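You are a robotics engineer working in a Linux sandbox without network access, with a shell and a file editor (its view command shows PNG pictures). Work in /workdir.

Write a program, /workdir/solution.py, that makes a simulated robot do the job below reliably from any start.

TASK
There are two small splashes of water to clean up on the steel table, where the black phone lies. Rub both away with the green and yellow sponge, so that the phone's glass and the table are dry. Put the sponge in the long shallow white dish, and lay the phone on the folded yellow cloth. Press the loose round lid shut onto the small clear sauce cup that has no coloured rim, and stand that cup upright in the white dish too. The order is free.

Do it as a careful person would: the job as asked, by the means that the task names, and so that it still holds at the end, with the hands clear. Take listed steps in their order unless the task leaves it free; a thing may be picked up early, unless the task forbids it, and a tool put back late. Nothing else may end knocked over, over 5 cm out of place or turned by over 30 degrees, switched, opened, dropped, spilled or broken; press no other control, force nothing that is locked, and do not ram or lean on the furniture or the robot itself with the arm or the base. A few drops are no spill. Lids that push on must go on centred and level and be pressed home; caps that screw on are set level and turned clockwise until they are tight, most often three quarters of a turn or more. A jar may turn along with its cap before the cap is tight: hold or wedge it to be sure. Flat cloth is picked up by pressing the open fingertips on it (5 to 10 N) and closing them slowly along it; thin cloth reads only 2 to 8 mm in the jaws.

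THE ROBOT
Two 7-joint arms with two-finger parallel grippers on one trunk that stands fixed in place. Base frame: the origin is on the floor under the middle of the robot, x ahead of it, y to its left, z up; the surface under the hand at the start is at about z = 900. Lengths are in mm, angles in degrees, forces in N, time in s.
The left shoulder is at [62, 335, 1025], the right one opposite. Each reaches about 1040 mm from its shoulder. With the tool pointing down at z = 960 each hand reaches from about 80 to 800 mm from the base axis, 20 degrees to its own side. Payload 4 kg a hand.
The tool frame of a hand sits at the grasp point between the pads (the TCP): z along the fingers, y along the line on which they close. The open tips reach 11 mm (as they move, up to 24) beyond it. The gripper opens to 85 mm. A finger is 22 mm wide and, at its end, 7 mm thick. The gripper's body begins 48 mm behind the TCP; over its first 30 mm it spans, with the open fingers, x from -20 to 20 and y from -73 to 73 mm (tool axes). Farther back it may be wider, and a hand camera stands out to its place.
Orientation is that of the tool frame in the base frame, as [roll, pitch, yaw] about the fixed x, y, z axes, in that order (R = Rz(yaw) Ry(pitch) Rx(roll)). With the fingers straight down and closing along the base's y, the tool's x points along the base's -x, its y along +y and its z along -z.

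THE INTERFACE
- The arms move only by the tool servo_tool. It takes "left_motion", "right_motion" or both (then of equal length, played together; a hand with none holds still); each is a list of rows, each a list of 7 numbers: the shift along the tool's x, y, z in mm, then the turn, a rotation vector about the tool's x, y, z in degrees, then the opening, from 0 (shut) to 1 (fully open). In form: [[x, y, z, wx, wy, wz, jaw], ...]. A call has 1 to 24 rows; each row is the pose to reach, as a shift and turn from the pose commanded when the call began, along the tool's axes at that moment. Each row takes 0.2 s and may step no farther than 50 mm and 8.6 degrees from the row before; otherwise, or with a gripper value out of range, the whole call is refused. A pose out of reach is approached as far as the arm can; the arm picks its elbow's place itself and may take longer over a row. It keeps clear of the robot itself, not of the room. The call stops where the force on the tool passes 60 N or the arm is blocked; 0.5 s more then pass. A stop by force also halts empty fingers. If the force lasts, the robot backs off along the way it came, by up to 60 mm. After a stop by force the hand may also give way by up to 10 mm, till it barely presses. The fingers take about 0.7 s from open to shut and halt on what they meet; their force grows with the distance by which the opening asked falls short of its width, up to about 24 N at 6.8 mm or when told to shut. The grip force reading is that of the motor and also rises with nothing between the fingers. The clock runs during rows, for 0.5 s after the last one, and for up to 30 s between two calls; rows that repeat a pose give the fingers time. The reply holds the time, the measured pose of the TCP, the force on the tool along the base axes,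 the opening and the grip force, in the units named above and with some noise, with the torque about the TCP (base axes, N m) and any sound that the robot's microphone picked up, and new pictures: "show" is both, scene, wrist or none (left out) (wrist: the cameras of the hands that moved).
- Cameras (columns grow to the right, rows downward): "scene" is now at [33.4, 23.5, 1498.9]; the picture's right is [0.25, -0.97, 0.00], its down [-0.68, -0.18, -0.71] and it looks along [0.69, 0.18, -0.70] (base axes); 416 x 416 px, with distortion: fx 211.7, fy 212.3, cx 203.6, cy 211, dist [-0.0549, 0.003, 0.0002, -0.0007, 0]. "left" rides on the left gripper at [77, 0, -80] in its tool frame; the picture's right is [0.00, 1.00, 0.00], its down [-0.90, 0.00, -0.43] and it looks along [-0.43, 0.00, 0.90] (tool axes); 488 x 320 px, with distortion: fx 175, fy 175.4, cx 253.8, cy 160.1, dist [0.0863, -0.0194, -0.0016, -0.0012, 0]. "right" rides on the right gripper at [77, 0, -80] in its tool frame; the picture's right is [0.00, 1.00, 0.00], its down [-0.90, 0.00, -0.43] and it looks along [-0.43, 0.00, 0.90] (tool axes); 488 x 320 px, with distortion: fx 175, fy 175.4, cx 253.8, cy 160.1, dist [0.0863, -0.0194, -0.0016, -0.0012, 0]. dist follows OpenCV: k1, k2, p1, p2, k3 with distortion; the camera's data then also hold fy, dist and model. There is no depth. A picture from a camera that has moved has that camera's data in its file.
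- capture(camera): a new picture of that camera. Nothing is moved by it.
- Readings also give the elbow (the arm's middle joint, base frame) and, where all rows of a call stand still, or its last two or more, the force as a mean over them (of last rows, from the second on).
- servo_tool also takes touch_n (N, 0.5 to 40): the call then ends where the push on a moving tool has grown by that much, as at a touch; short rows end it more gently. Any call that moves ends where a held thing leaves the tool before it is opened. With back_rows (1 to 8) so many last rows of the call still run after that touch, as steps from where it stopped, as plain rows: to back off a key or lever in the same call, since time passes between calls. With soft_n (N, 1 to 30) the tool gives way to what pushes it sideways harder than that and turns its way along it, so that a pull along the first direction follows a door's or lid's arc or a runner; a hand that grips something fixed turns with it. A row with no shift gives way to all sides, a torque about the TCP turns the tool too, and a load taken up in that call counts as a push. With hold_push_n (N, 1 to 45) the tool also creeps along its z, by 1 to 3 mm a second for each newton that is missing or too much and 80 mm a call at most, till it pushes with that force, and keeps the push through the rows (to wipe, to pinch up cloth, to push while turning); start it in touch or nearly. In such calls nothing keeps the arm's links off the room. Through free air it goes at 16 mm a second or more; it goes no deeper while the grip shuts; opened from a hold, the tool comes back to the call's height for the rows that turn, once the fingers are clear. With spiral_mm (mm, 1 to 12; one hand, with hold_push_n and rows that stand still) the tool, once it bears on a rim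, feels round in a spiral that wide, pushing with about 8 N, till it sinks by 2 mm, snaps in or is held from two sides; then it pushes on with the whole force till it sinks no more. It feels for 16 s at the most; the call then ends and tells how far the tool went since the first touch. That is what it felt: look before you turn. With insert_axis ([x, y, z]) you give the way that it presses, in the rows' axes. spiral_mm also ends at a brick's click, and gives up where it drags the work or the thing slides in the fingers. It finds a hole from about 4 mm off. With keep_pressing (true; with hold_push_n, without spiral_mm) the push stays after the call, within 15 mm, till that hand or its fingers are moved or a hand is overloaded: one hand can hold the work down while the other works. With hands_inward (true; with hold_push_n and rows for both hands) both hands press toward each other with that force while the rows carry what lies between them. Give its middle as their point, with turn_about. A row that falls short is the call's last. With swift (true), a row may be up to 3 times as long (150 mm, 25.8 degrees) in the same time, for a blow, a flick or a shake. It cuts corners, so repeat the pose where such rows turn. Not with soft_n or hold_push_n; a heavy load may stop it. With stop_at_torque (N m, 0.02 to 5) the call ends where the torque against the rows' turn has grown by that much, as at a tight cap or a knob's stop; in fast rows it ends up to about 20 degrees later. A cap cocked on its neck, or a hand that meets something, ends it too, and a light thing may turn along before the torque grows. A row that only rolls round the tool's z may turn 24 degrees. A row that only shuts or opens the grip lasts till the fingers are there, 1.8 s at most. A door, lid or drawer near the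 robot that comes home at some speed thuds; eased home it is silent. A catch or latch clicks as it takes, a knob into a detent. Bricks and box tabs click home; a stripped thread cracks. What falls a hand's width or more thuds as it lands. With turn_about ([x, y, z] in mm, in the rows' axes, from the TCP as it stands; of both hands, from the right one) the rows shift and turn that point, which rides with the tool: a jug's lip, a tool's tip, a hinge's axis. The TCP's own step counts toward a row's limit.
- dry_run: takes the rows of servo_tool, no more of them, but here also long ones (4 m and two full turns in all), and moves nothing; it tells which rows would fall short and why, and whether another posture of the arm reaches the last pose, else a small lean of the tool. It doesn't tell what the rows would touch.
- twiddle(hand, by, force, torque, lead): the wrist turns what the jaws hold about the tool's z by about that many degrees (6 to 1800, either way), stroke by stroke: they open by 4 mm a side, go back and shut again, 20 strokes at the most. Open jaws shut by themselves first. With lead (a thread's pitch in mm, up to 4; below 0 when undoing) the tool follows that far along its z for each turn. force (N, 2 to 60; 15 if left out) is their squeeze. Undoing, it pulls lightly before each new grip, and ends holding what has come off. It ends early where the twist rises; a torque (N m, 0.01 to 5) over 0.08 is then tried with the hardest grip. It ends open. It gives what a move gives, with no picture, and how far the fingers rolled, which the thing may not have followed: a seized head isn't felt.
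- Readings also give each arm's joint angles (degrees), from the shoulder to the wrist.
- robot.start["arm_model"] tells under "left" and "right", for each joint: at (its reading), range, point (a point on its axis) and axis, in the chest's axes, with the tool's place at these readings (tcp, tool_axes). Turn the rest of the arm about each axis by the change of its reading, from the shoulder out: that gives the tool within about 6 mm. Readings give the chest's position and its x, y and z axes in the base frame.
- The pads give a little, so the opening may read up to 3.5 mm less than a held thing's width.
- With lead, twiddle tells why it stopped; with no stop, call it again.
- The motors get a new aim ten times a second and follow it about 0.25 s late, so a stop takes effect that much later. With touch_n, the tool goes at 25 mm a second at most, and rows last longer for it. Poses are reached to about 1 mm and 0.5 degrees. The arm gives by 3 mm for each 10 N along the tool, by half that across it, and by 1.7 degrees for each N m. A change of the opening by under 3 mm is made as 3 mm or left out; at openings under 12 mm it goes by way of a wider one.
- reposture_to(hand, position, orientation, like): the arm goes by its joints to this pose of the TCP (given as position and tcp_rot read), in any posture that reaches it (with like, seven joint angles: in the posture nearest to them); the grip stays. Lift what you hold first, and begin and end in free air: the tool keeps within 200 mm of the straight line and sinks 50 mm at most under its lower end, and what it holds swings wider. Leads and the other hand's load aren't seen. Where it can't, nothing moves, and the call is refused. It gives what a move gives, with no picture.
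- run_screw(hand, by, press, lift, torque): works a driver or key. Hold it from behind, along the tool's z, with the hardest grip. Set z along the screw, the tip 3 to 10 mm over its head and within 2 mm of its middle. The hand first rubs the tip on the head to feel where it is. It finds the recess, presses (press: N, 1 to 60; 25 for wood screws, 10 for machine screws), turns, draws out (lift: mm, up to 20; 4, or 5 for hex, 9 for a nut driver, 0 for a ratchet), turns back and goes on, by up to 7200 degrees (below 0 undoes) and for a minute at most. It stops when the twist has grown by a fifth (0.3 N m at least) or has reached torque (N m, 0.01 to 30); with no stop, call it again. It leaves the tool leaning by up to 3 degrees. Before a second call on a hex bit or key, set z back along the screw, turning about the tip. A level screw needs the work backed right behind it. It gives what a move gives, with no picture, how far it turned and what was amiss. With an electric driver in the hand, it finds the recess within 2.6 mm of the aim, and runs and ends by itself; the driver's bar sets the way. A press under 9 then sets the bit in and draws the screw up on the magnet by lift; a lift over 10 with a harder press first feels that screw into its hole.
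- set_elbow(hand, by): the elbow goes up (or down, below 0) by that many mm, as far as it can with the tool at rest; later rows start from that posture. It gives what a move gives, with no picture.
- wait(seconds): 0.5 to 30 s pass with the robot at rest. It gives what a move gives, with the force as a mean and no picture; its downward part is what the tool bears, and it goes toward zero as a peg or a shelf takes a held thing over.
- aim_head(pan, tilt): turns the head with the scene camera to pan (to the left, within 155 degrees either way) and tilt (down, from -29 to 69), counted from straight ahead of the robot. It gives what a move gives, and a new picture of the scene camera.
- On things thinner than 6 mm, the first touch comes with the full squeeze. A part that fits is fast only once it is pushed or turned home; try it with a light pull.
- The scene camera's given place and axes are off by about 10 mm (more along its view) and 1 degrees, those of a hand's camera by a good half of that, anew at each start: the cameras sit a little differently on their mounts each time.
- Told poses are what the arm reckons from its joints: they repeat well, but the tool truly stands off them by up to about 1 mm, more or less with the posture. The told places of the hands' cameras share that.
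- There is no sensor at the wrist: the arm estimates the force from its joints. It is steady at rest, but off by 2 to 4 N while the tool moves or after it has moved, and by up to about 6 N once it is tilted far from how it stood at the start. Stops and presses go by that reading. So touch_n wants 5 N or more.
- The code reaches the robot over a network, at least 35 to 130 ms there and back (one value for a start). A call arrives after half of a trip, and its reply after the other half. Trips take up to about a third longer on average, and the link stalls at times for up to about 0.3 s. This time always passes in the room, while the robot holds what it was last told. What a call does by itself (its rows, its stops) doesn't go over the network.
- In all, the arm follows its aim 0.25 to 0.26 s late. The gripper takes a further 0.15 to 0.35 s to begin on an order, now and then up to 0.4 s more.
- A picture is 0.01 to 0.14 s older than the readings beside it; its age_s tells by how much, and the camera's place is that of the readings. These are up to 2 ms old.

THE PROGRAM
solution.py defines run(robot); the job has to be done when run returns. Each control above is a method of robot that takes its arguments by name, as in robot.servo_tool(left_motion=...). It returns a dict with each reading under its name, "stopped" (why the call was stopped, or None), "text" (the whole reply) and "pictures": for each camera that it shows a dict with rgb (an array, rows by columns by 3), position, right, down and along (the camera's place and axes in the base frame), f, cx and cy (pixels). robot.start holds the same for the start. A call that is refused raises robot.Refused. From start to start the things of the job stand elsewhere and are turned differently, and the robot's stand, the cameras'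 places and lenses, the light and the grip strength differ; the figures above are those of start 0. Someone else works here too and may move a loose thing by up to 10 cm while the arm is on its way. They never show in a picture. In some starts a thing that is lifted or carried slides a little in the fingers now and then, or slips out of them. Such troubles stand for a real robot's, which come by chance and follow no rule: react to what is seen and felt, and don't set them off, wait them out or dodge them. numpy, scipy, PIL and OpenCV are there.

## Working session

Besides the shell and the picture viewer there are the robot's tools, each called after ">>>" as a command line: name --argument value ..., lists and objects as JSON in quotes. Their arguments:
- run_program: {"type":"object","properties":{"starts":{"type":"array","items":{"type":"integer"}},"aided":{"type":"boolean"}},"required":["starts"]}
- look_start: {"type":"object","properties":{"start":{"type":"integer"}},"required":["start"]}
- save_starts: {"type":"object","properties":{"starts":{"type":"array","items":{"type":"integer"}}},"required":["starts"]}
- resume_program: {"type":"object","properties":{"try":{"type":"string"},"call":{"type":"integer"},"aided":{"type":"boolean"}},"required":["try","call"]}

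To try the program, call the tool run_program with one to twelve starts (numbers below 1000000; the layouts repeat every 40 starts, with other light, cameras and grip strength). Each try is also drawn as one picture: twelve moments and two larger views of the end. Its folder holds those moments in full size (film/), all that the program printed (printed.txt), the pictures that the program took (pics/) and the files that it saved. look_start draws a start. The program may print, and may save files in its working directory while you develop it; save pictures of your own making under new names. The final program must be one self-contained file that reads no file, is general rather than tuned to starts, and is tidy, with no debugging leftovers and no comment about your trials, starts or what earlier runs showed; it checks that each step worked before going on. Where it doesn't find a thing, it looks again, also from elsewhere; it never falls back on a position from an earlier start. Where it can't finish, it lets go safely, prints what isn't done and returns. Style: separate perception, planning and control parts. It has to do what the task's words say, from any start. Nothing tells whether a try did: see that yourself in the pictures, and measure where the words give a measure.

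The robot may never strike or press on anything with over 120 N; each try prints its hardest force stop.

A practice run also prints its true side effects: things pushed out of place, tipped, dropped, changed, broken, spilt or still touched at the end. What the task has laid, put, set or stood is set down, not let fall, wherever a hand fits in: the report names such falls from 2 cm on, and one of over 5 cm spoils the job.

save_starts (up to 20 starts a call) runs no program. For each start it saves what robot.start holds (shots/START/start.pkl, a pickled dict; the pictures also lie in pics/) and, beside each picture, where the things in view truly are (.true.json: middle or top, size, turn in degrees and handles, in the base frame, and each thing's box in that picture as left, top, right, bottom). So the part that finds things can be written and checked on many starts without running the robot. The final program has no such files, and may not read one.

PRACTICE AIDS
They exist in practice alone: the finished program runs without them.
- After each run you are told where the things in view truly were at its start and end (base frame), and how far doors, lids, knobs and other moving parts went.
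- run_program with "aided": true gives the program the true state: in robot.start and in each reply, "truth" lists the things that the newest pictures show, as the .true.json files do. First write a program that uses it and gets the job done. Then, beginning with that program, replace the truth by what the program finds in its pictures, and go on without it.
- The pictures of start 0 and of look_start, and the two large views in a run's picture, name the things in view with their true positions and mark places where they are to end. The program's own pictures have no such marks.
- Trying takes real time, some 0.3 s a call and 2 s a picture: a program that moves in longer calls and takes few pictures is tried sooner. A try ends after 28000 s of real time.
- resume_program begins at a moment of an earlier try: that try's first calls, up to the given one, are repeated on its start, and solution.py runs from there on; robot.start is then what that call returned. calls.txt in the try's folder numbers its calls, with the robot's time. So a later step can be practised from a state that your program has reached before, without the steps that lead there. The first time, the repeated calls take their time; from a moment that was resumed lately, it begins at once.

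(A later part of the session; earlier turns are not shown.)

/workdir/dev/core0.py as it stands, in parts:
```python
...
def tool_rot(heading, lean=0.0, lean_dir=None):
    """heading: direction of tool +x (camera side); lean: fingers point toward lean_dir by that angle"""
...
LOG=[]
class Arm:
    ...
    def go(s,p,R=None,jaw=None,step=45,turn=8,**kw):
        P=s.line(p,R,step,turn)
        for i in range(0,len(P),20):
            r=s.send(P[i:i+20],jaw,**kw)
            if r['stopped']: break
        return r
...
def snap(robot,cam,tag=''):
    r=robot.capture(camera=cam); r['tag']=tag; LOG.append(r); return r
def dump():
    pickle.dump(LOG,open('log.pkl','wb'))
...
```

```bash
cd /workdir; cat runs/008_start0/printed.txt | cut -c1-200 | head -14
```

```text
push right t 40.9 p [677.8 -33.1 949.9] err [0.6 0.3 1.1] aerr [ 0.1 -0.2 -0. ] F [ 1.   0.9 13.1] T [-0.18, 0.15, 0.1] open 78.5 gf 18.6 q [ 22.   37.7  -7.9  78.7  12.5  35.8 -13.3] stop None
['heard: snap']
{'centre': [676.0, -34.0, 938.0], 'yaw': -90.0, 'tilt': 0, 'foot_top_z': [933.0, 943.0]} {'centre': [676.0, -34.0, 919.0], 'yaw': 93.0, 'tilt': 0, 'foot_top_z': [899.0, 939.0]}
push right t 42.5 p [678.2 -32.9 949.7] err [1.  0.5 3.4] aerr [ 0.1 -0.3 -0. ] F [ 0.2  0.6 16. ] T [-0.19, 0.16, 0.08] open 78.5 gf 18.9 q [ 22.   37.7  -7.9  78.8  12.6  35.5 -13.4] stop None
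[]
{'centre': [676.0, -34.0, 938.0], 'yaw': -90.0, 'tilt': 0, 'foot_top_z': [933.0, 942.0]} {'centre': [676.0, -34.0, 919.0], 'yaw': 93.0, 'tilt': 0, 'foot_top_z': [899.0, 939.0]}
push right t 44.1 p [678.5 -32.5 948.7] err [1.3 0.9 4.9] aerr [ 0.2 -0.3  0. ] F [ 0.   0.4 16.6] T [-0.13, 0.15, 0.14] open 78.5 gf 19.8 q [ 22.1  37.8  -7.8  78.8  12.6  35.3 -13.4] stop None
[]
{'centre': [677.0, -34.0, 938.0], 'yaw': -90.0, 'tilt': 0, 'foot_top_z': [933.0, 942.0]} {'centre': [677.0, -34.0, 919.0], 'yaw': 93.0, 'tilt': 0, 'foot_top_z': [899.0, 939.0]}
push right t 45.7 p [678.7 -32.4 947. ] err [1.5 1.  5.7] aerr [ 0.2 -0.5  0. ] F [ 0.8  1.1 16.8] T [-0.38, 0.12, 0.1] open 78.5 gf 19.8 q [ 22.2  37.9  -7.7  79.   12.7  34.9 -13.6] stop None
[]
{'centre': [677.0, -34.0, 938.0], 'yaw': -90.0, 'tilt': 0, 'foot_top_z': [933.0, 942.0]} {'centre': [677.0, -34.0, 919.0], 'yaw': 93.0, 'tilt': 0, 'foot_top_z': [899.0, 939.0]}
push right t 47.4 p [678.2 -32.5 944.6] err [1.  0.9 5.8] aerr [ 0.3 -0.4  0. ] F [ 0.8  1.7 16.7] T [-0.32, 0.14, 0.15] open 78.5 gf 18.9 q [ 22.1  38.   -7.7  79.3  12.6  34.4 -13.5] stop None
[]
```

```bash
cd /workdir; cat > dev/e6.py <<'E'
def view_pose(c,h,lean=25.5):
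    R=tool_rot(h,lean); return np.array(c,float)-R@np.array([77,0,-80.]),R
SH={'left':np.array([62,335.]),'right':np.array([62,-335.])}
def run(robot):
    L=Arm(robot,'left'); R=Arm(robot,'right')
    LOG.append(robot.start); T={}
    def see(a,tag):
        r=snap(robot,a.name,tag); r['p']=a.p.copy(); r['R']=a.R.copy(); r['open']=a.opening
        for t in r['truth']:
            if 'centre' in t: T[t['name']]=t
        return r
    L.go([400,400,1200],tool_rot(-90)); R.go([400,-380,1220],tool_rot(90))
    L.go([400,450,1200],tool_rot(0)); R.go([400,-420,1220],tool_rot(0))
    r=robot.aim_head(pan=3,tilt=45); r['tag']='head'; LOG.append(r)
    for t in r['truth']:
        if 'centre' in t: T[t['name']]=t
    def close(a,name,hh=185,back=0):
        if name not in T: return
        c=np.array(T[name]['centre'][:2]); d=c-SH[a.name]; h=math.degrees(math.atan2(d[1],d[0])); d/=np.linalg.norm(d)
        far=np.linalg.norm(c-SH[a.name]); back=max(back,far-820)
        a.go(*view_pose(list(c-d*back)+[900+hh],h)); see(a,name)
    for c,h in [((450,-170,1230),-10),((640,-190,1230),-25),((700,-30,1220),30),((560,20,1230),75),((420,0,1230),25)]:
        R.go(*view_pose(c,h)); see(R,'survey')
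    for n in ['sauce cup','sauce cup lid','mobile phone','sponge']: close(R,n,back=20)
    R.go(R.cp+[0,0,100]); R.go([400,-420,1220],tool_rot(0))
    for c,h in [((430,380,1230),10),((600,330,1230),30),((690,120,1220),-25),((540,60,1230),-75),((400,170,1230),-20)]:
        L.go(*view_pose(c,h)); see(L,'survey')
    close(L,'sauce cup',back=20); close(L,'ladle rest',230,40)
    dump()
E
cat dev/core0.py dev/e6.py > solution.py
```

```text
(no output)
```

>>> run_program --starts '[0,1,3,4,8,13]' --aided true

```text
start 0: the program ran to its end; ended at 52 s after 39 calls; force stops 0; side effects: none; picture: runs/009_start0/film.png
truly, at the start (base frame, mm): sponge middle [489.0, 93.0, 916.0]; ladle rest top [548.0, 311.0, 904.0], turned 27.0 degrees; sauce cup middle [674.0, -34.0, 920.0], turned 93.0 degrees; ladle rest middle [548.0, 311.0, 912.0], turned 27.0 degrees; mobile phone middle [781.0, -188.0, 904.0], turned 19.0 degrees; folded cleaning cloth middle [780.0, 155.0, 910.0], turned -90.0 degrees; lid side flap middle [640.0, -332.0, 933.0], turned to 15.7 degrees (shut 104.0, open 0.0); box lid middle [615.0, -444.0, 916.0], turned to 7.8 degrees (shut 98.0, open 0.0); fried-chicken box middle [699.0, -465.0, 987.0], turned 80.0 degrees
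truly, at the end (base frame, mm): sponge middle [489.0, 93.0, 916.0]; ladle rest top [548.0, 311.0, 904.0], turned 27.0 degrees; sauce cup middle [674.0, -34.0, 920.0], turned 93.0 degrees; ladle rest middle [548.0, 311.0, 912.0], turned 27.0 degrees; mobile phone middle [781.0, -188.0, 904.0], turned 19.0 degrees; folded cleaning cloth middle [780.0, 155.0, 910.0], turned -90.0 degrees; rice meal box middle [785.0, 395.0, 929.0], turned -88.0 degrees; box lid middle [529.0, -618.0, 961.0], turned to 98.4 degrees (shut 98.0, open 0.0); fried-chicken box middle [558.0, -606.0, 959.0], turned -67.0 degrees; corner tab middle [720.0, 556.0, 901.0], turned to 0.0 degrees (shut 89.0, open 0.0); box lid middle [615.0, -444.0, 916.0], turned to 7.8 degrees (shut 98.0, open 0.0); corner tab middle [718.0, 569.0, 901.0], turned to 0.0 degrees (shut 88.0, open 0.0); lid side flap middle [640.0, -332.0, 933.0], turned to 15.7 degrees (shut 104.0, open 0.0); fried-chicken box middle [699.0, -465.0, 987.0], turned 80.0 degrees; box lid middle [638.0, -492.0, 916.0], turned to 9.8 degrees (shut 98.0, open 0.0); lid side flap middle [600.0, -559.0, 908.0], turned to 1.3 degrees (shut 104.0, open 0.0)
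truly, parts that move: lid side flap turns from 104 (shut) to 0 (open) degrees: 15.7 at the start, 15.7 to 15.7 on the way, 15.7 at the end; box lid turns from 98 (shut) to 0 (open) degrees: 7.8 at the start, 7.8 to 7.8 on the way, 7.8 at the end; box lid turns from 98 (shut) to 0 (open) degrees: 98.4 at the start, 98.4 to 98.4 on the way, 98.4 at the end; lid side flap turns from 104 (shut) to 0 (open) degrees: 15.7 at the start, 15.7 to 15.7 on the way, 15.7 at the end; box lid turns from 98 (shut) to 0 (open) degrees: 7.8 at the start, 7.8 to 7.8 on the way, 7.8 at the end; box lid turns from 98 (shut) to 0 (open) degrees: 9.8 at the start, 9.8 to 9.8 on the way, 9.8 at the end; lid side flap turns from 104 (shut) to 0 (open) degrees: 1.3 at the start, 1.3 to 1.3 on the way, 1.3 at the end; lid side flap turns from 104 (shut) to 0 (open) degrees: 3.6 at the start, 3.6 to 3.6 on the way, 3.6 at the end

start 1: the program ran to its end; ended at 49 s after 39 calls; force stops 0; side effects: none; picture: runs/009_start1/film.png
truly, at the start (base frame, mm): sponge middle [378.0, -36.0, 916.0]; ladle rest top [433.0, 408.0, 904.0], turned -92.0 degrees; sauce cup middle [469.0, 79.0, 920.0], turned -149.0 degrees; ladle rest middle [433.0, 408.0, 912.0], turned -92.0 degrees; mobile phone middle [700.0, -194.0, 904.0], turned -64.0 degrees; folded cleaning cloth middle [680.0, 155.0, 910.0], turned -90.0 degrees; lid side flap middle [540.0, -332.0, 933.0], turned to 15.7 degrees (shut 104.0, open 0.0)
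truly, at the end (base frame, mm): sponge middle [378.0, -36.0, 916.0]; ladle rest top [433.0, 408.0, 904.0], turned -92.0 degrees; sauce cup middle [469.0, 79.0, 920.0], turned -149.0 degrees; ladle rest middle [433.0, 408.0, 912.0], turned -92.0 degrees; mobile phone middle [700.0, -194.0, 904.0], turned -64.0 degrees; folded cleaning cloth middle [680.0, 155.0, 910.0], turned -90.0 degrees; fried-chicken box middle [599.0, -465.0, 987.0], turned 80.0 degrees; box lid middle [515.0, -444.0, 916.0], turned to 7.8 degrees (shut 98.0, open 0.0); fried-chicken box middle [458.0, -606.0, 959.0], turned -67.0 degrees; box lid middle [429.0, -618.0, 961.0], turned to 98.4 degrees (shut 98.0, open 0.0); lid side flap middle [540.0, -332.0, 933.0], turned to 15.7 degrees (shut 104.0, open 0.0); corner tab middle [620.0, 556.0, 901.0], turned to 0.0 degrees (shut 89.0, open 0.0); corner tab middle [618.0, 569.0, 901.0], turned to 0.0 degrees (shut 88.0, open 0.0); box lid middle [538.0, -492.0, 916.0], turned to 9.8 degrees (shut 98.0, open 0.0); rice meal box middle [685.0, 395.0, 929.0], turned -88.0 degrees; fried-chicken box middle [604.0, -550.0, 982.0], turned 54.0 degrees
truly, parts that move: lid side flap turns from 104 (shut) to 0 (open) degrees: 15.7 at the start, 15.7 to 15.7 on the way, 15.7 at the end; lid side flap turns from 104 (shut) to 0 (open) degrees: 15.7 at the start, 15.7 to 15.7 on the way, 15.7 at the end; corner tab turns from 89 (shut) to 0 (open) degrees: 0 at the start, 0 to 0 on the way, 0 at the end; corner tab turns from 88 (shut) to 0 (open) degrees: 0 at the start, 0 to 0 on the way, 0 at the end; box lid turns from 97 (shut) to 0 (open) degrees: -8 at the start, -8 to -8 on the way, -8 at the end; lid side flap turns from 101 (shut) to 0 (open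) degrees: -0 at the start, -0 to -0 on the way, -0 at the end; lid side flap turns from 101 (shut) to 0 (open) degrees: -0 at the start, -0 to -0 on the way, -0 at the end; box lid turns from 98 (shut) to 0 (open) degrees: 7.8 at the start, 7.8 to 7.8 on the way, 7.8 at the end

start 3: the program ran to its end; ended at 53 s after 39 calls; force stops 0; side effects: none; picture: runs/009_start3/film.png
truly, at the start (base frame, mm): sponge middle [457.0, -74.0, 916.0]; ladle rest top [521.0, 157.0, 904.0], turned -10.0 degrees; sauce cup middle [611.0, -239.0, 920.0], turned 93.0 degrees; ladle rest middle [521.0, 157.0, 912.0], turned -10.0 degrees; mobile phone middle [750.0, -244.0, 904.0], turned -64.0 degrees; folded cleaning cloth middle [730.0, 105.0, 910.0], turned -90.0 degrees; lid side flap middle [824.0, 225.0, 1016.0], turned to -0.0 degrees (shut 101.0, open 0.0); lid side flap middle [590.0, -382.0, 933.0], turned to 15.7 degrees (shut 104.0, open 0.0); rice meal box middle [735.0, 345.0, 929.0], turned -88.0 degrees; sauce cup lid middle [780.0, -70.0, 905.0], turned -90.0 degrees; box lid middle [821.0, 348.0, 1025.0], turned to -8.0 degrees (shut 97.0, open 0.0)
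truly, at the end (base frame, mm): sponge middle [457.0, -74.0, 916.0]; ladle rest top [521.0, 157.0, 904.0], turned -10.0 degrees; sauce cup middle [611.0, -239.0, 920.0], turned 93.0 degrees; ladle rest middle [521.0, 157.0, 912.0], turned -10.0 degrees; mobile phone middle [750.0, -244.0, 904.0], turned -64.0 degrees; folded cleaning cloth middle [730.0, 105.0, 910.0], turned -90.0 degrees; rice meal box middle [735.0, 345.0, 929.0], turned -88.0 degrees; lid side flap middle [590.0, -382.0, 933.0], turned to 15.7 degrees (shut 104.0, open 0.0); box lid middle [565.0, -494.0, 916.0], turned to 7.8 degrees (shut 98.0, open 0.0); fried-chicken box middle [649.0, -515.0, 987.0], turned 80.0 degrees; box lid middle [479.0, -668.0, 961.0], turned to 98.4 degrees (shut 98.0, open 0.0); fried-chicken box middle [508.0, -656.0, 959.0], turned -67.0 degrees; lid side flap middle [824.0, 225.0, 1016.0], turned to -0.0 degrees (shut 101.0, open 0.0); box lid middle [588.0, -542.0, 916.0], turned to 9.8 degrees (shut 98.0, open 0.0); lid side flap middle [550.0, -609.0, 908.0], turned to 1.3 degrees (shut 104.0, open 0.0); fried-chicken box middle [654.0, -600.0, 982.0], turned 54.0 degrees
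truly, parts that move: lid side flap turns from 101 (shut) to 0 (open) degrees: -0 at the start, -0 to -0 on the way, -0 at the end; lid side flap turns from 104 (shut) to 0 (open) degrees: 15.7 at the start, 15.7 to 15.7 on the way, 15.7 at the end; box lid turns from 97 (shut) to 0 (open) degrees: -8 at the start, -8 to -8 on the way, -8 at the end; lid side flap turns from 104 (shut) to 0 (open) degrees: 15.7 at the start, 15.7 to 15.7 on the way, 15.7 at the end; corner tab turns from 89 (shut) to 0 (open) degrees: 0 at the start, 0 to 0 on the way, 0 at the end; corner tab turns from 88 (shut) to 0 (open) degrees: 0 at the start, 0 to 0 on the way, 0 at the end; box lid turns from 98 (shut) to 0 (open) degrees: 7.8 at the start, 7.8 to 7.8 on the way, 7.8 at the end; box lid turns from 98 (shut) to 0 (open) degrees: 9.8 at the start, 9.8 to 9.8 on the way, 9.8 at the end

start 4: the program ran to its end; ended at 56 s after 39 calls; force stops 0; side effects: none; picture: runs/009_start4/film.png
truly, at the start (base frame, mm): sponge middle [494.0, -27.0, 916.0]; ladle rest top [532.0, 210.0, 904.0], turned 20.0 degrees; sauce cup middle [717.0, -119.0, 920.0], turned 160.0 degrees; ladle rest middle [532.0, 210.0, 912.0], turned 20.0 degrees; mobile phone middle [800.0, -244.0, 904.0], turned -64.0 degrees; folded cleaning cloth middle [780.0, 105.0, 910.0], turned -90.0 degrees; rice meal box middle [785.0, 345.0, 929.0], turned -88.0 degrees; lid side flap middle [640.0, -382.0, 933.0], turned to 15.7 degrees (shut 104.0, open 0.0)
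truly, at the end (base frame, mm): sponge middle [494.0, -27.0, 916.0]; ladle rest top [532.0, 210.0, 904.0], turned 20.0 degrees; sauce cup middle [717.0, -119.0, 920.0], turned 160.0 degrees; ladle rest middle [532.0, 210.0, 912.0], turned 20.0 degrees; mobile phone middle [800.0, -244.0, 904.0], turned -64.0 degrees; folded cleaning cloth middle [780.0, 105.0, 910.0], turned -90.0 degrees; rice meal box middle [785.0, 345.0, 929.0], turned -88.0 degrees; lid side flap middle [640.0, -382.0, 933.0], turned to 15.7 degrees (shut 104.0, open 0.0); box lid middle [615.0, -494.0, 916.0], turned to 7.8 degrees (shut 98.0, open 0.0); box lid middle [529.0, -668.0, 961.0], turned to 98.4 degrees (shut 98.0, open 0.0); fried-chicken box middle [558.0, -656.0, 959.0], turned -67.0 degrees; fried-chicken box middle [699.0, -515.0, 987.0], turned 80.0 degrees; box lid middle [638.0, -542.0, 916.0], turned to 9.8 degrees (shut 98.0, open 0.0); lid side flap middle [874.0, 225.0, 1016.0], turned to -0.0 degrees (shut 101.0, open 0.0); lid side flap middle [600.0, -609.0, 908.0], turned to 1.3 degrees (shut 104.0, open 0.0); box lid middle [871.0, 348.0, 1025.0], turned to -8.0 degrees (shut 97.0, open 0.0)
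truly, parts that move: lid side flap turns from 104 (shut) to 0 (open) degrees: 15.7 at the start, 15.7 to 15.7 on the way, 15.7 at the end; lid side flap turns from 104 (shut) to 0 (open) degrees: 15.7 at the start, 15.7 to 15.7 on the way, 15.7 at the end; box lid turns from 98 (shut) to 0 (open) degrees: 7.8 at the start, 7.8 to 7.8 on the way, 7.8 at the end; box lid turns from 98 (shut) to 0 (open) degrees: 98.4 at the start, 98.4 to 98.4 on the way, 98.4 at the end; box lid turns from 98 (shut) to 0 (open) degrees: 9.8 at the start, 9.8 to 9.8 on the way, 9.8 at the end; lid side flap turns from 104 (shut) to 0 (open) degrees: 1.3 at the start, 1.3 to 1.3 on the way, 1.3 at the end; corner tab turns from 89 (shut) to 0 (open) degrees: 0 at the start, 0 to 0 on the way, 0 at the end; corner tab turns from 88 (shut) to 0 (open) degrees: 0 at the start, 0 to 0 on the way, 0 at the end

start 8: the program ran to its end; ended at 55 s after 39 calls; force stops 0; side effects: none; picture: runs/009_start8/film.png
truly, at the start (base frame, mm): sponge middle [444.0, -82.0, 916.0]; ladle rest top [489.0, 326.0, 904.0], turned -147.0 degrees; sauce cup middle [592.0, -110.0, 920.0], turned 88.0 degrees; ladle rest middle [489.0, 326.0, 912.0], turned -147.0 degrees; mobile phone middle [750.0, -244.0, 904.0], turned -64.0 degrees; folded cleaning cloth middle [730.0, 105.0, 910.0], turned -90.0 degrees; lid side flap middle [590.0, -382.0, 933.0], turned to 15.7 degrees (shut 104.0, open 0.0)
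truly, at the end (base frame, mm): sponge middle [444.0, -82.0, 916.0]; ladle rest top [489.0, 326.0, 904.0], turned -147.0 degrees; sauce cup middle [592.0, -110.0, 920.0], turned 88.0 degrees; ladle rest middle [489.0, 326.0, 912.0], turned -147.0 degrees; mobile phone middle [750.0, -244.0, 904.0], turned -64.0 degrees; folded cleaning cloth middle [730.0, 105.0, 910.0], turned -90.0 degrees; corner tab middle [670.0, 506.0, 901.0], turned to 0.0 degrees (shut 89.0, open 0.0); rice meal box middle [735.0, 345.0, 929.0], turned -88.0 degrees; corner tab middle [668.0, 519.0, 901.0], turned to 0.0 degrees (shut 88.0, open 0.0); lid side flap middle [590.0, -382.0, 933.0], turned to 15.7 degrees (shut 104.0, open 0.0); box lid middle [565.0, -494.0, 916.0], turned to 7.8 degrees (shut 98.0, open 0.0); fried-chicken box middle [649.0, -515.0, 987.0], turned 80.0 degrees; box lid middle [479.0, -668.0, 961.0], turned to 98.4 degrees (shut 98.0, open 0.0); fried-chicken box middle [508.0, -656.0, 959.0], turned -67.0 degrees; box lid middle [588.0, -542.0, 916.0], turned to 9.8 degrees (shut 98.0, open 0.0); lid side flap middle [550.0, -609.0, 908.0], turned to 1.3 degrees (shut 104.0, open 0.0)
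truly, parts that move: lid side flap turns from 104 (shut) to 0 (open) degrees: 15.7 at the start, 15.7 to 15.7 on the way, 15.7 at the end; corner tab turns from 89 (shut) to 0 (open) degrees: 0 at the start, 0 to 0 on the way, 0 at the end; corner tab turns from 88 (shut) to 0 (open) degrees: 0 at the start, 0 to 0 on the way, 0 at the end; lid side flap turns from 104 (shut) to 0 (open) degrees: 15.7 at the start, 15.7 to 15.7 on the way, 15.7 at the end; box lid turns from 98 (shut) to 0 (open) degrees: 7.8 at the start, 7.8 to 7.8 on the way, 7.8 at the end; box lid turns from 98 (shut) to 0 (open) degrees: 9.8 at the start, 9.8 to 9.8 on the way, 9.8 at the end; box lid turns from 98 (shut) to 0 (open) degrees: 98.4 at the start, 98.4 to 98.4 on the way, 98.4 at the end; lid side flap turns from 104 (shut) to 0 (open) degrees: 1.3 at the start, 1.3 to 1.3 on the way, 1.3 at the end

start 13: the program ran to its end; ended at 54 s after 39 calls; force stops 0; side effects: none; picture: runs/009_start13/film.png
truly, at the start (base frame, mm): sponge middle [481.0, 96.0, 916.0]; ladle rest top [448.0, 346.0, 904.0], turned 2.0 degrees; sauce cup middle [614.0, -39.0, 920.0], turned 120.0 degrees; ladle rest middle [448.0, 346.0, 912.0], turned 2.0 degrees; mobile phone middle [750.0, -194.0, 904.0], turned -64.0 degrees; folded cleaning cloth middle [730.0, 155.0, 910.0], turned -90.0 degrees; lid side flap middle [590.0, -332.0, 933.0], turned to 15.7 degrees (shut 104.0, open 0.0); box lid middle [565.0, -444.0, 916.0], turned to 7.8 degrees (shut 98.0, open 0.0); fried-chicken box middle [649.0, -465.0, 987.0], turned 80.0 degrees; box lid middle [588.0, -492.0, 916.0], turned to 9.8 degrees (shut 98.0, open 0.0); rice meal box middle [735.0, 395.0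, 929.0], turned -88.0 degrees; lid side flap middle [824.0, 275.0, 1016.0], turned to -0.0 degrees (shut 101.0, open 0.0); sauce cup lid middle [780.0, -20.0, 905.0], turned -90.0 degrees
truly, at the end (base frame, mm): sponge middle [481.0, 96.0, 916.0]; ladle rest top [448.0, 346.0, 904.0], turned 2.0 degrees; sauce cup middle [614.0, -39.0, 920.0], turned 120.0 degrees; ladle rest middle [448.0, 346.0, 912.0], turned 2.0 degrees; mobile phone middle [750.0, -194.0, 904.0], turned -64.0 degrees; folded cleaning cloth middle [730.0, 155.0, 910.0], turned -90.0 degrees; box lid middle [479.0, -618.0, 961.0], turned to 98.4 degrees (shut 98.0, open 0.0); fried-chicken box middle [508.0, -606.0, 959.0], turned -67.0 degrees; box lid middle [565.0, -444.0, 916.0], turned to 7.8 degrees (shut 98.0, open 0.0); fried-chicken box middle [649.0, -465.0, 987.0], turned 80.0 degrees; lid side flap middle [590.0, -332.0, 933.0], turned to 15.7 degrees (shut 104.0, open 0.0); box lid middle [588.0, -492.0, 916.0], turned to 9.8 degrees (shut 98.0, open 0.0); lid side flap middle [550.0, -559.0, 908.0], turned to 1.3 degrees (shut 104.0, open 0.0); fried-chicken box middle [654.0, -550.0, 982.0], turned 54.0 degrees; lid side flap middle [525.0, -589.0, 903.0], turned to 3.6 degrees (shut 104.0, open 0.0); rice meal box middle [735.0, 395.0, 929.0], turned -88.0 degrees
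truly, parts that move: lid side flap turns from 104 (shut) to 0 (open) degrees: 15.7 at the start, 15.7 to 15.7 on the way, 15.7 at the end; box lid turns from 98 (shut) to 0 (open) degrees: 7.8 at the start, 7.8 to 7.8 on the way, 7.8 at the end; box lid turns from 98 (shut) to 0 (open) degrees: 9.8 at the start, 9.8 to 9.8 on the way, 9.8 at the end; lid side flap turns from 101 (shut) to 0 (open) degrees: -0 at the start, -0 to -0 on the way, -0 at the end; lid side flap turns from 104 (shut) to 0 (open) degrees: 15.7 at the start, 15.7 to 15.7 on the way, 15.7 at the end; corner tab turns from 89 (shut) to 0 (open) degrees: 0 at the start, 0 to 0 on the way, 0 at the end; corner tab turns from 88 (shut) to 0 (open) degrees: 0 at the start, 0 to 0 on the way, 0 at the end; box lid turns from 98 (shut) to 0 (open) degrees: 98.4 at the start, 98.4 to 98.4 on the way, 98.4 at the end
```

```bash
cd /workdir; ls runs; du -sh runs; df -h . | tail -1
```

```text
002_start1
004_start0
005_start0
006_start0
007_start0
008_start0
009_start0
009_start1
009_start13
009_start3
009_start4
009_start8
155M	runs
/dev/vda        252G  1.6G   80G   2% /
```

```bash
cd /workdir/dev; cat > p1.py <<'E'
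import numpy as np, cv2, pickle, math, glob
from scipy.spatial.transform import Rotation as Rot
from scipy.optimize import least_squares
def tip(w): return 24.2-57.15*(1-math.sqrt(1-((w/2-5)/57.15)**2))
class View:
    def __init__(s,pic,cam,p=None,R=None,w=85):
        s.pic=pic; s.cam=cam; s.rgb=pic['rgb']; s.o0=np.array(pic['position'],float)
        A=np.array([pic['right'],pic['down'],pic['along']],float).T; u,_,vt=np.linalg.svd(A); s.A0=u@vt
        s.K=np.array([[pic['f'],0,pic['cx']],[0,pic['fy'],pic['cy']],[0,0,1.]]); s.dist=np.array(pic['dist'],float)
        s.p,s.R,s.w=p,R,w; s.set(np.zeros(6))
    def set(s,m):
        s.o=s.o0+s.A0@m[:3]; s.A=s.A0@Rot.from_rotvec(np.radians(m[3:])).as_matrix()
    def project(s,X):
        D=(X-s.o)@s.A; z=np.maximum(D[...,2],1e-3); x=D[...,0]/z; y=D[...,1]/z
        k1,k2,p1,p2,k3=s.dist; r2=x*x+y*y; far=r2>3.2; r2=np.minimum(r2,3.2); k=1+r2*(k1+r2*(k2+r2*k3))
        u=s.K[0,0]*(x*k+2*p1*x*y+p2*(r2+2*x*x))+s.K[0,2]; v=s.K[1,1]*(y*k+p1*(r2+2*y*y)+2*p2*x*y)+s.K[1,2]
        return np.clip(u,-3000,3000).astype('f4'),np.clip(v,-3000,3000).astype('f4')
    def rays(s,uv):
        n=cv2.undistortPointsIter(np.asarray(uv,'f8').reshape(-1,1,2),s.K,s.dist,None,None,(3,30,1e-8)).reshape(-1,2)
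        return np.c_[n,np.ones(len(n))]
    def mask(s):
        m=np.full(s.rgb.shape[:2],255,'u1')
        if s.p is None: return m
        t=tip(s.w); h=s.w/2
        parts=[[(x,g*y,z) for x,y,z in [(12,h,t),(-12,h,t),(12,h+10,t),(12,h,t-38),(-12,h,t-38),(14,h+20,t-38)]] for g in(-1,1)]
        parts+=[[(x,g*y,z) for x,y,z in [(20,h-8,t-38),(-20,h-8,t-38),(20,h+22,t-36),(20,78,-65),(20,8,-70),(-20,8,-70)]] for g in(-1,1)]
        for P in parts:
            u,v=s.project(s.p+np.array(P,float)@s.R.T)
            cv2.fillConvexPoly(m,cv2.convexHull(np.c_[u,v].astype('i4')),0)
        return cv2.erode(m,np.ones((7,7),'u1'))
    def ortho(s,B,z,res):
        x0,x1,y0,y1=B
        X=np.stack(np.broadcast_arrays(np.arange(x1,x0,-res)[:,None],np.arange(y1,y0,-res)[None,:],z),-1).astype(float)
        u,v=s.project(X)
        return cv2.remap(s.rgb,u,v,cv2.INTER_CUBIC,borderMode=cv2.BORDER_REPLICATE),cv2.remap(s.mask(),u,v,cv2.INTER_NEAREST)>0
def load(d):
    L=pickle.load(open(d+'/log.pkl','rb')); V=[]; T={}
    for r in L[1:]:
        cam=list(r['pictures'])[0]; v=View(r['pictures'][cam],cam,r.get('p'),r.get('R'),r.get('open',85)); v.tag=r['tag']; V.append(v)
        for t in r['truth']:
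            if 'centre' in t: T[t['name']]=t
    return V,T
def sift_cal(V,verbose=False):
    sift=cv2.SIFT_create(contrastThreshold=0.015); F=[]
    for v in V:
        g=cv2.cvtColor(v.rgb,cv2.COLOR_RGB2GRAY)
        k,d=sift.detectAndCompute(g,cv2.erode(v.mask(),np.ones((15,15),'u1')))
        r=v.rays([a.pt for a in k]); F.append((r/np.linalg.norm(r,axis=1)[:,None],d))
    M=[]
    for i in range(len(V)):
        for j in range(i):
            m=[a for a,b in cv2.BFMatcher().knnMatch(F[i][1],F[j][1],k=2) if a.distance<0.8*b.distance]
            if m: M.append((i,j,F[i][0][[a.queryIdx for a in m]],F[j][0][[a.trainIdx for a in m]]))
    def res(m):
        for v in V: v.set(m)
        out=[]
        for i,j,a,b in M:
            a=a@V[i].A.T; b=b@V[j].A.T; t=V[j].o-V[i].o; t/=np.linalg.norm(t)
            na=np.cross(t,a); nb=np.cross(t,b)
            out.append(175*np.sum(na*b,1)/np.sqrt(np.sum(na*na,1)+np.sum(nb*nb,1)+1e-9))
        return np.r_[np.concatenate(out),m[:3]/20,m[3:]/2]
    m=np.zeros(6)
    for sc in [3,1,0.5]:
        m=least_squares(res,m,loss='cauchy',f_scale=sc).x
    r=res(m)
    if verbose: print(len(r),(abs(r)<1).sum(),np.round(np.median(abs(r[abs(r)<1.5])),2),np.round(m,2))
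    return m
if __name__=='__main__':
    B=(300,1000,-400,640); out=[]
    for d in sorted(glob.glob('../runs/009_*')):
        V,T=load(d)
        for cam in ['right','left']:
            W=[v for v in V if v.cam==cam and v.tag=='survey']; m=sift_cal(W,True)
            sift_cal([v for v in V if v.cam==cam],True)
            for v in V:
                if v.cam==cam: v.set(m)
        O=[v.ortho(B,903,1.6) for v in V if v.tag=='survey']
        S=np.array([np.where(m[...,None],i,np.nan) for i,m in O],'f4')
        out.append(np.nan_to_num(np.nanmedian(S,0)).astype('u1'))
    cv2.imwrite('v.png',np.vstack([np.hstack(out[:3]),np.hstack(out[3:])])[:,:,::-1])
    v=V[2]; cv2.imwrite('v2.png',np.where(v.mask()[...,None]>0,v.rgb,v.rgb//2+100)[:,:,::-1])
E
time python3 p1.py 2>&1 | grep -v -i warn
```

```text
  out.append(np.nan_to_num(np.nanmedian(S,0)).astype('u1'))
382 101 0.15 [ 4.38 -4.77 -0.64  0.32  0.12 -0.31]
890 184 0.15 [ 3.   -4.13  0.2   0.36  0.28 -0.2 ]
596 40 0.54 [ -79.44 -132.04    0.32  -16.27    8.58    1.26]
1141 107 0.54 [-25.38  -7.79   1.21  -2.42   2.04  -1.  ]
495 82 0.4 [40.7  -3.9  -0.09 -0.93 -3.62  0.85]
1214 130 0.44 [39.69 -4.33 -0.59 -0.78 -3.53  0.73]
397 52 0.46 [-42.32  -0.75   0.19   1.86   2.94   0.33]
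752 122 0.34 [ 0.86  5.79  1.43  0.64 -1.26  0.45]
494 122 0.1 [-1.31  3.29 -0.01  0.07  0.06 -0.2 ]
1022 195 0.14 [-1.75  3.47  0.54  0.16  0.08 -0.3 ]
274 64 0.12 [-4.66 -5.15  1.39 -0.23 -0.18  0.83]
443 113 0.17 [-5.48 -3.99  5.1  -0.19 -0.14  0.68]
473 123 0.14 [-1.79  1.59  0.   -0.83  0.42  0.23]
1050 197 0.2 [-1.66  1.37 -0.38 -0.88  0.4   0.21]
450 77 0.58 [-39.18 -17.49  -0.3   -1.04   5.74   0.15]
819 113 0.52 [-39.91 -12.51  -0.4   -0.51   5.56  -0.16]
677 87 0.27 [ 133.6  -113.88    0.29  -11.28   -8.94    8.42]
1731 155 0.52 [ 56.2  -26.5    0.65  -1.59  -4.37   1.21]
612 51 0.58 [-48.88 -12.73   0.05  -2.07   5.81  -1.97]
1066 84 0.58 [-47.52  -7.87   0.46  -1.34   6.61   1.66]
602 95 0.37 [32.02  9.55 -0.14  3.95 -4.61 -1.19]
1402 211 0.25 [ 8.89 -4.75  2.06  0.03 -0.89 -0.02]
437 89 0.59 [-4.49100e+01 -8.14000e+00  2.83624e+03 -2.16000e+00  5.62000e+00
  5.90000e-01]
794 156 0.18 [ 1.71 -5.77  0.92 -0.47 -0.23  0.32]
real	1m8.432s
user	1m4.844s
sys	0m12.933s
```

View /workdir/dev/v.png

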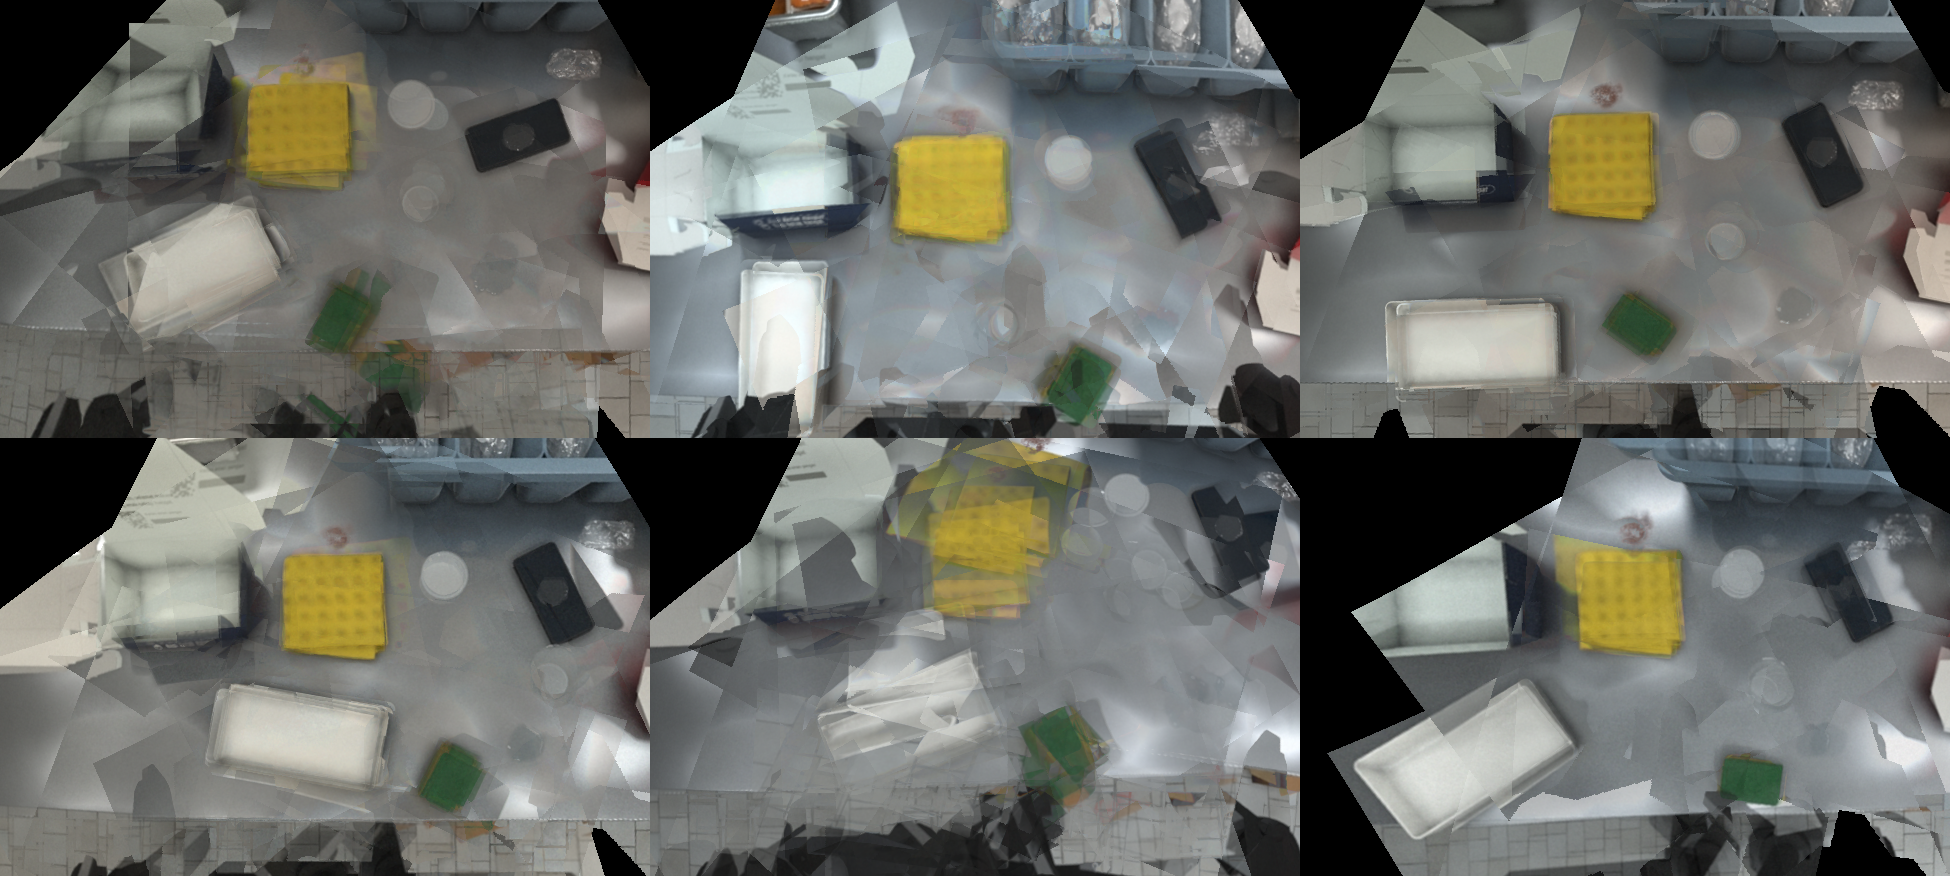

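View /workdir/dev/v2.png

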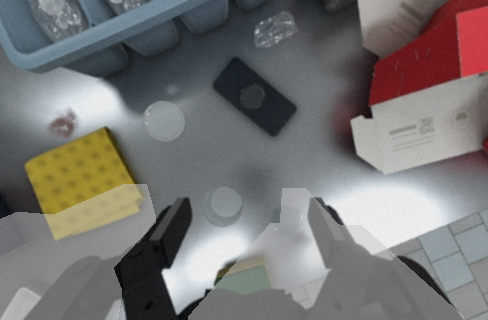

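```bash
cd /workdir/dev; cat > v4.py <<'E'
from p1 import *
rows=[]
for d in sorted(glob.glob('../runs/009_*'))[:4]:
    V,T=load(d); row=[]
    for name,z,H,cam in [('sauce cup',901,60,'right'),('sauce cup',939,60,'left'),('sauce cup lid',909,60,'right'),('sponge',932,70,'right'),('mobile phone',909,95,'right'),('ladle rest',925,150,'left')]:
        v=[v for v in V if v.tag==name and v.cam==cam][0]; c=T[name]['centre']
        im,m=v.ortho((c[0]-H,c[0]+H,c[1]-H,c[1]+H),z,2*H/320.); im=im[:320,:320].astype(float)
        if 'cup' in name: im=(im-np.median(im))*2.5+110
        row.append(np.clip(im,0,255).astype('u1'))
    rows.append(np.hstack(row))
cv2.imwrite('v.png',np.vstack(rows)[:,:,::-1])
E
python3 v4.py
```

```text
(no output)
```

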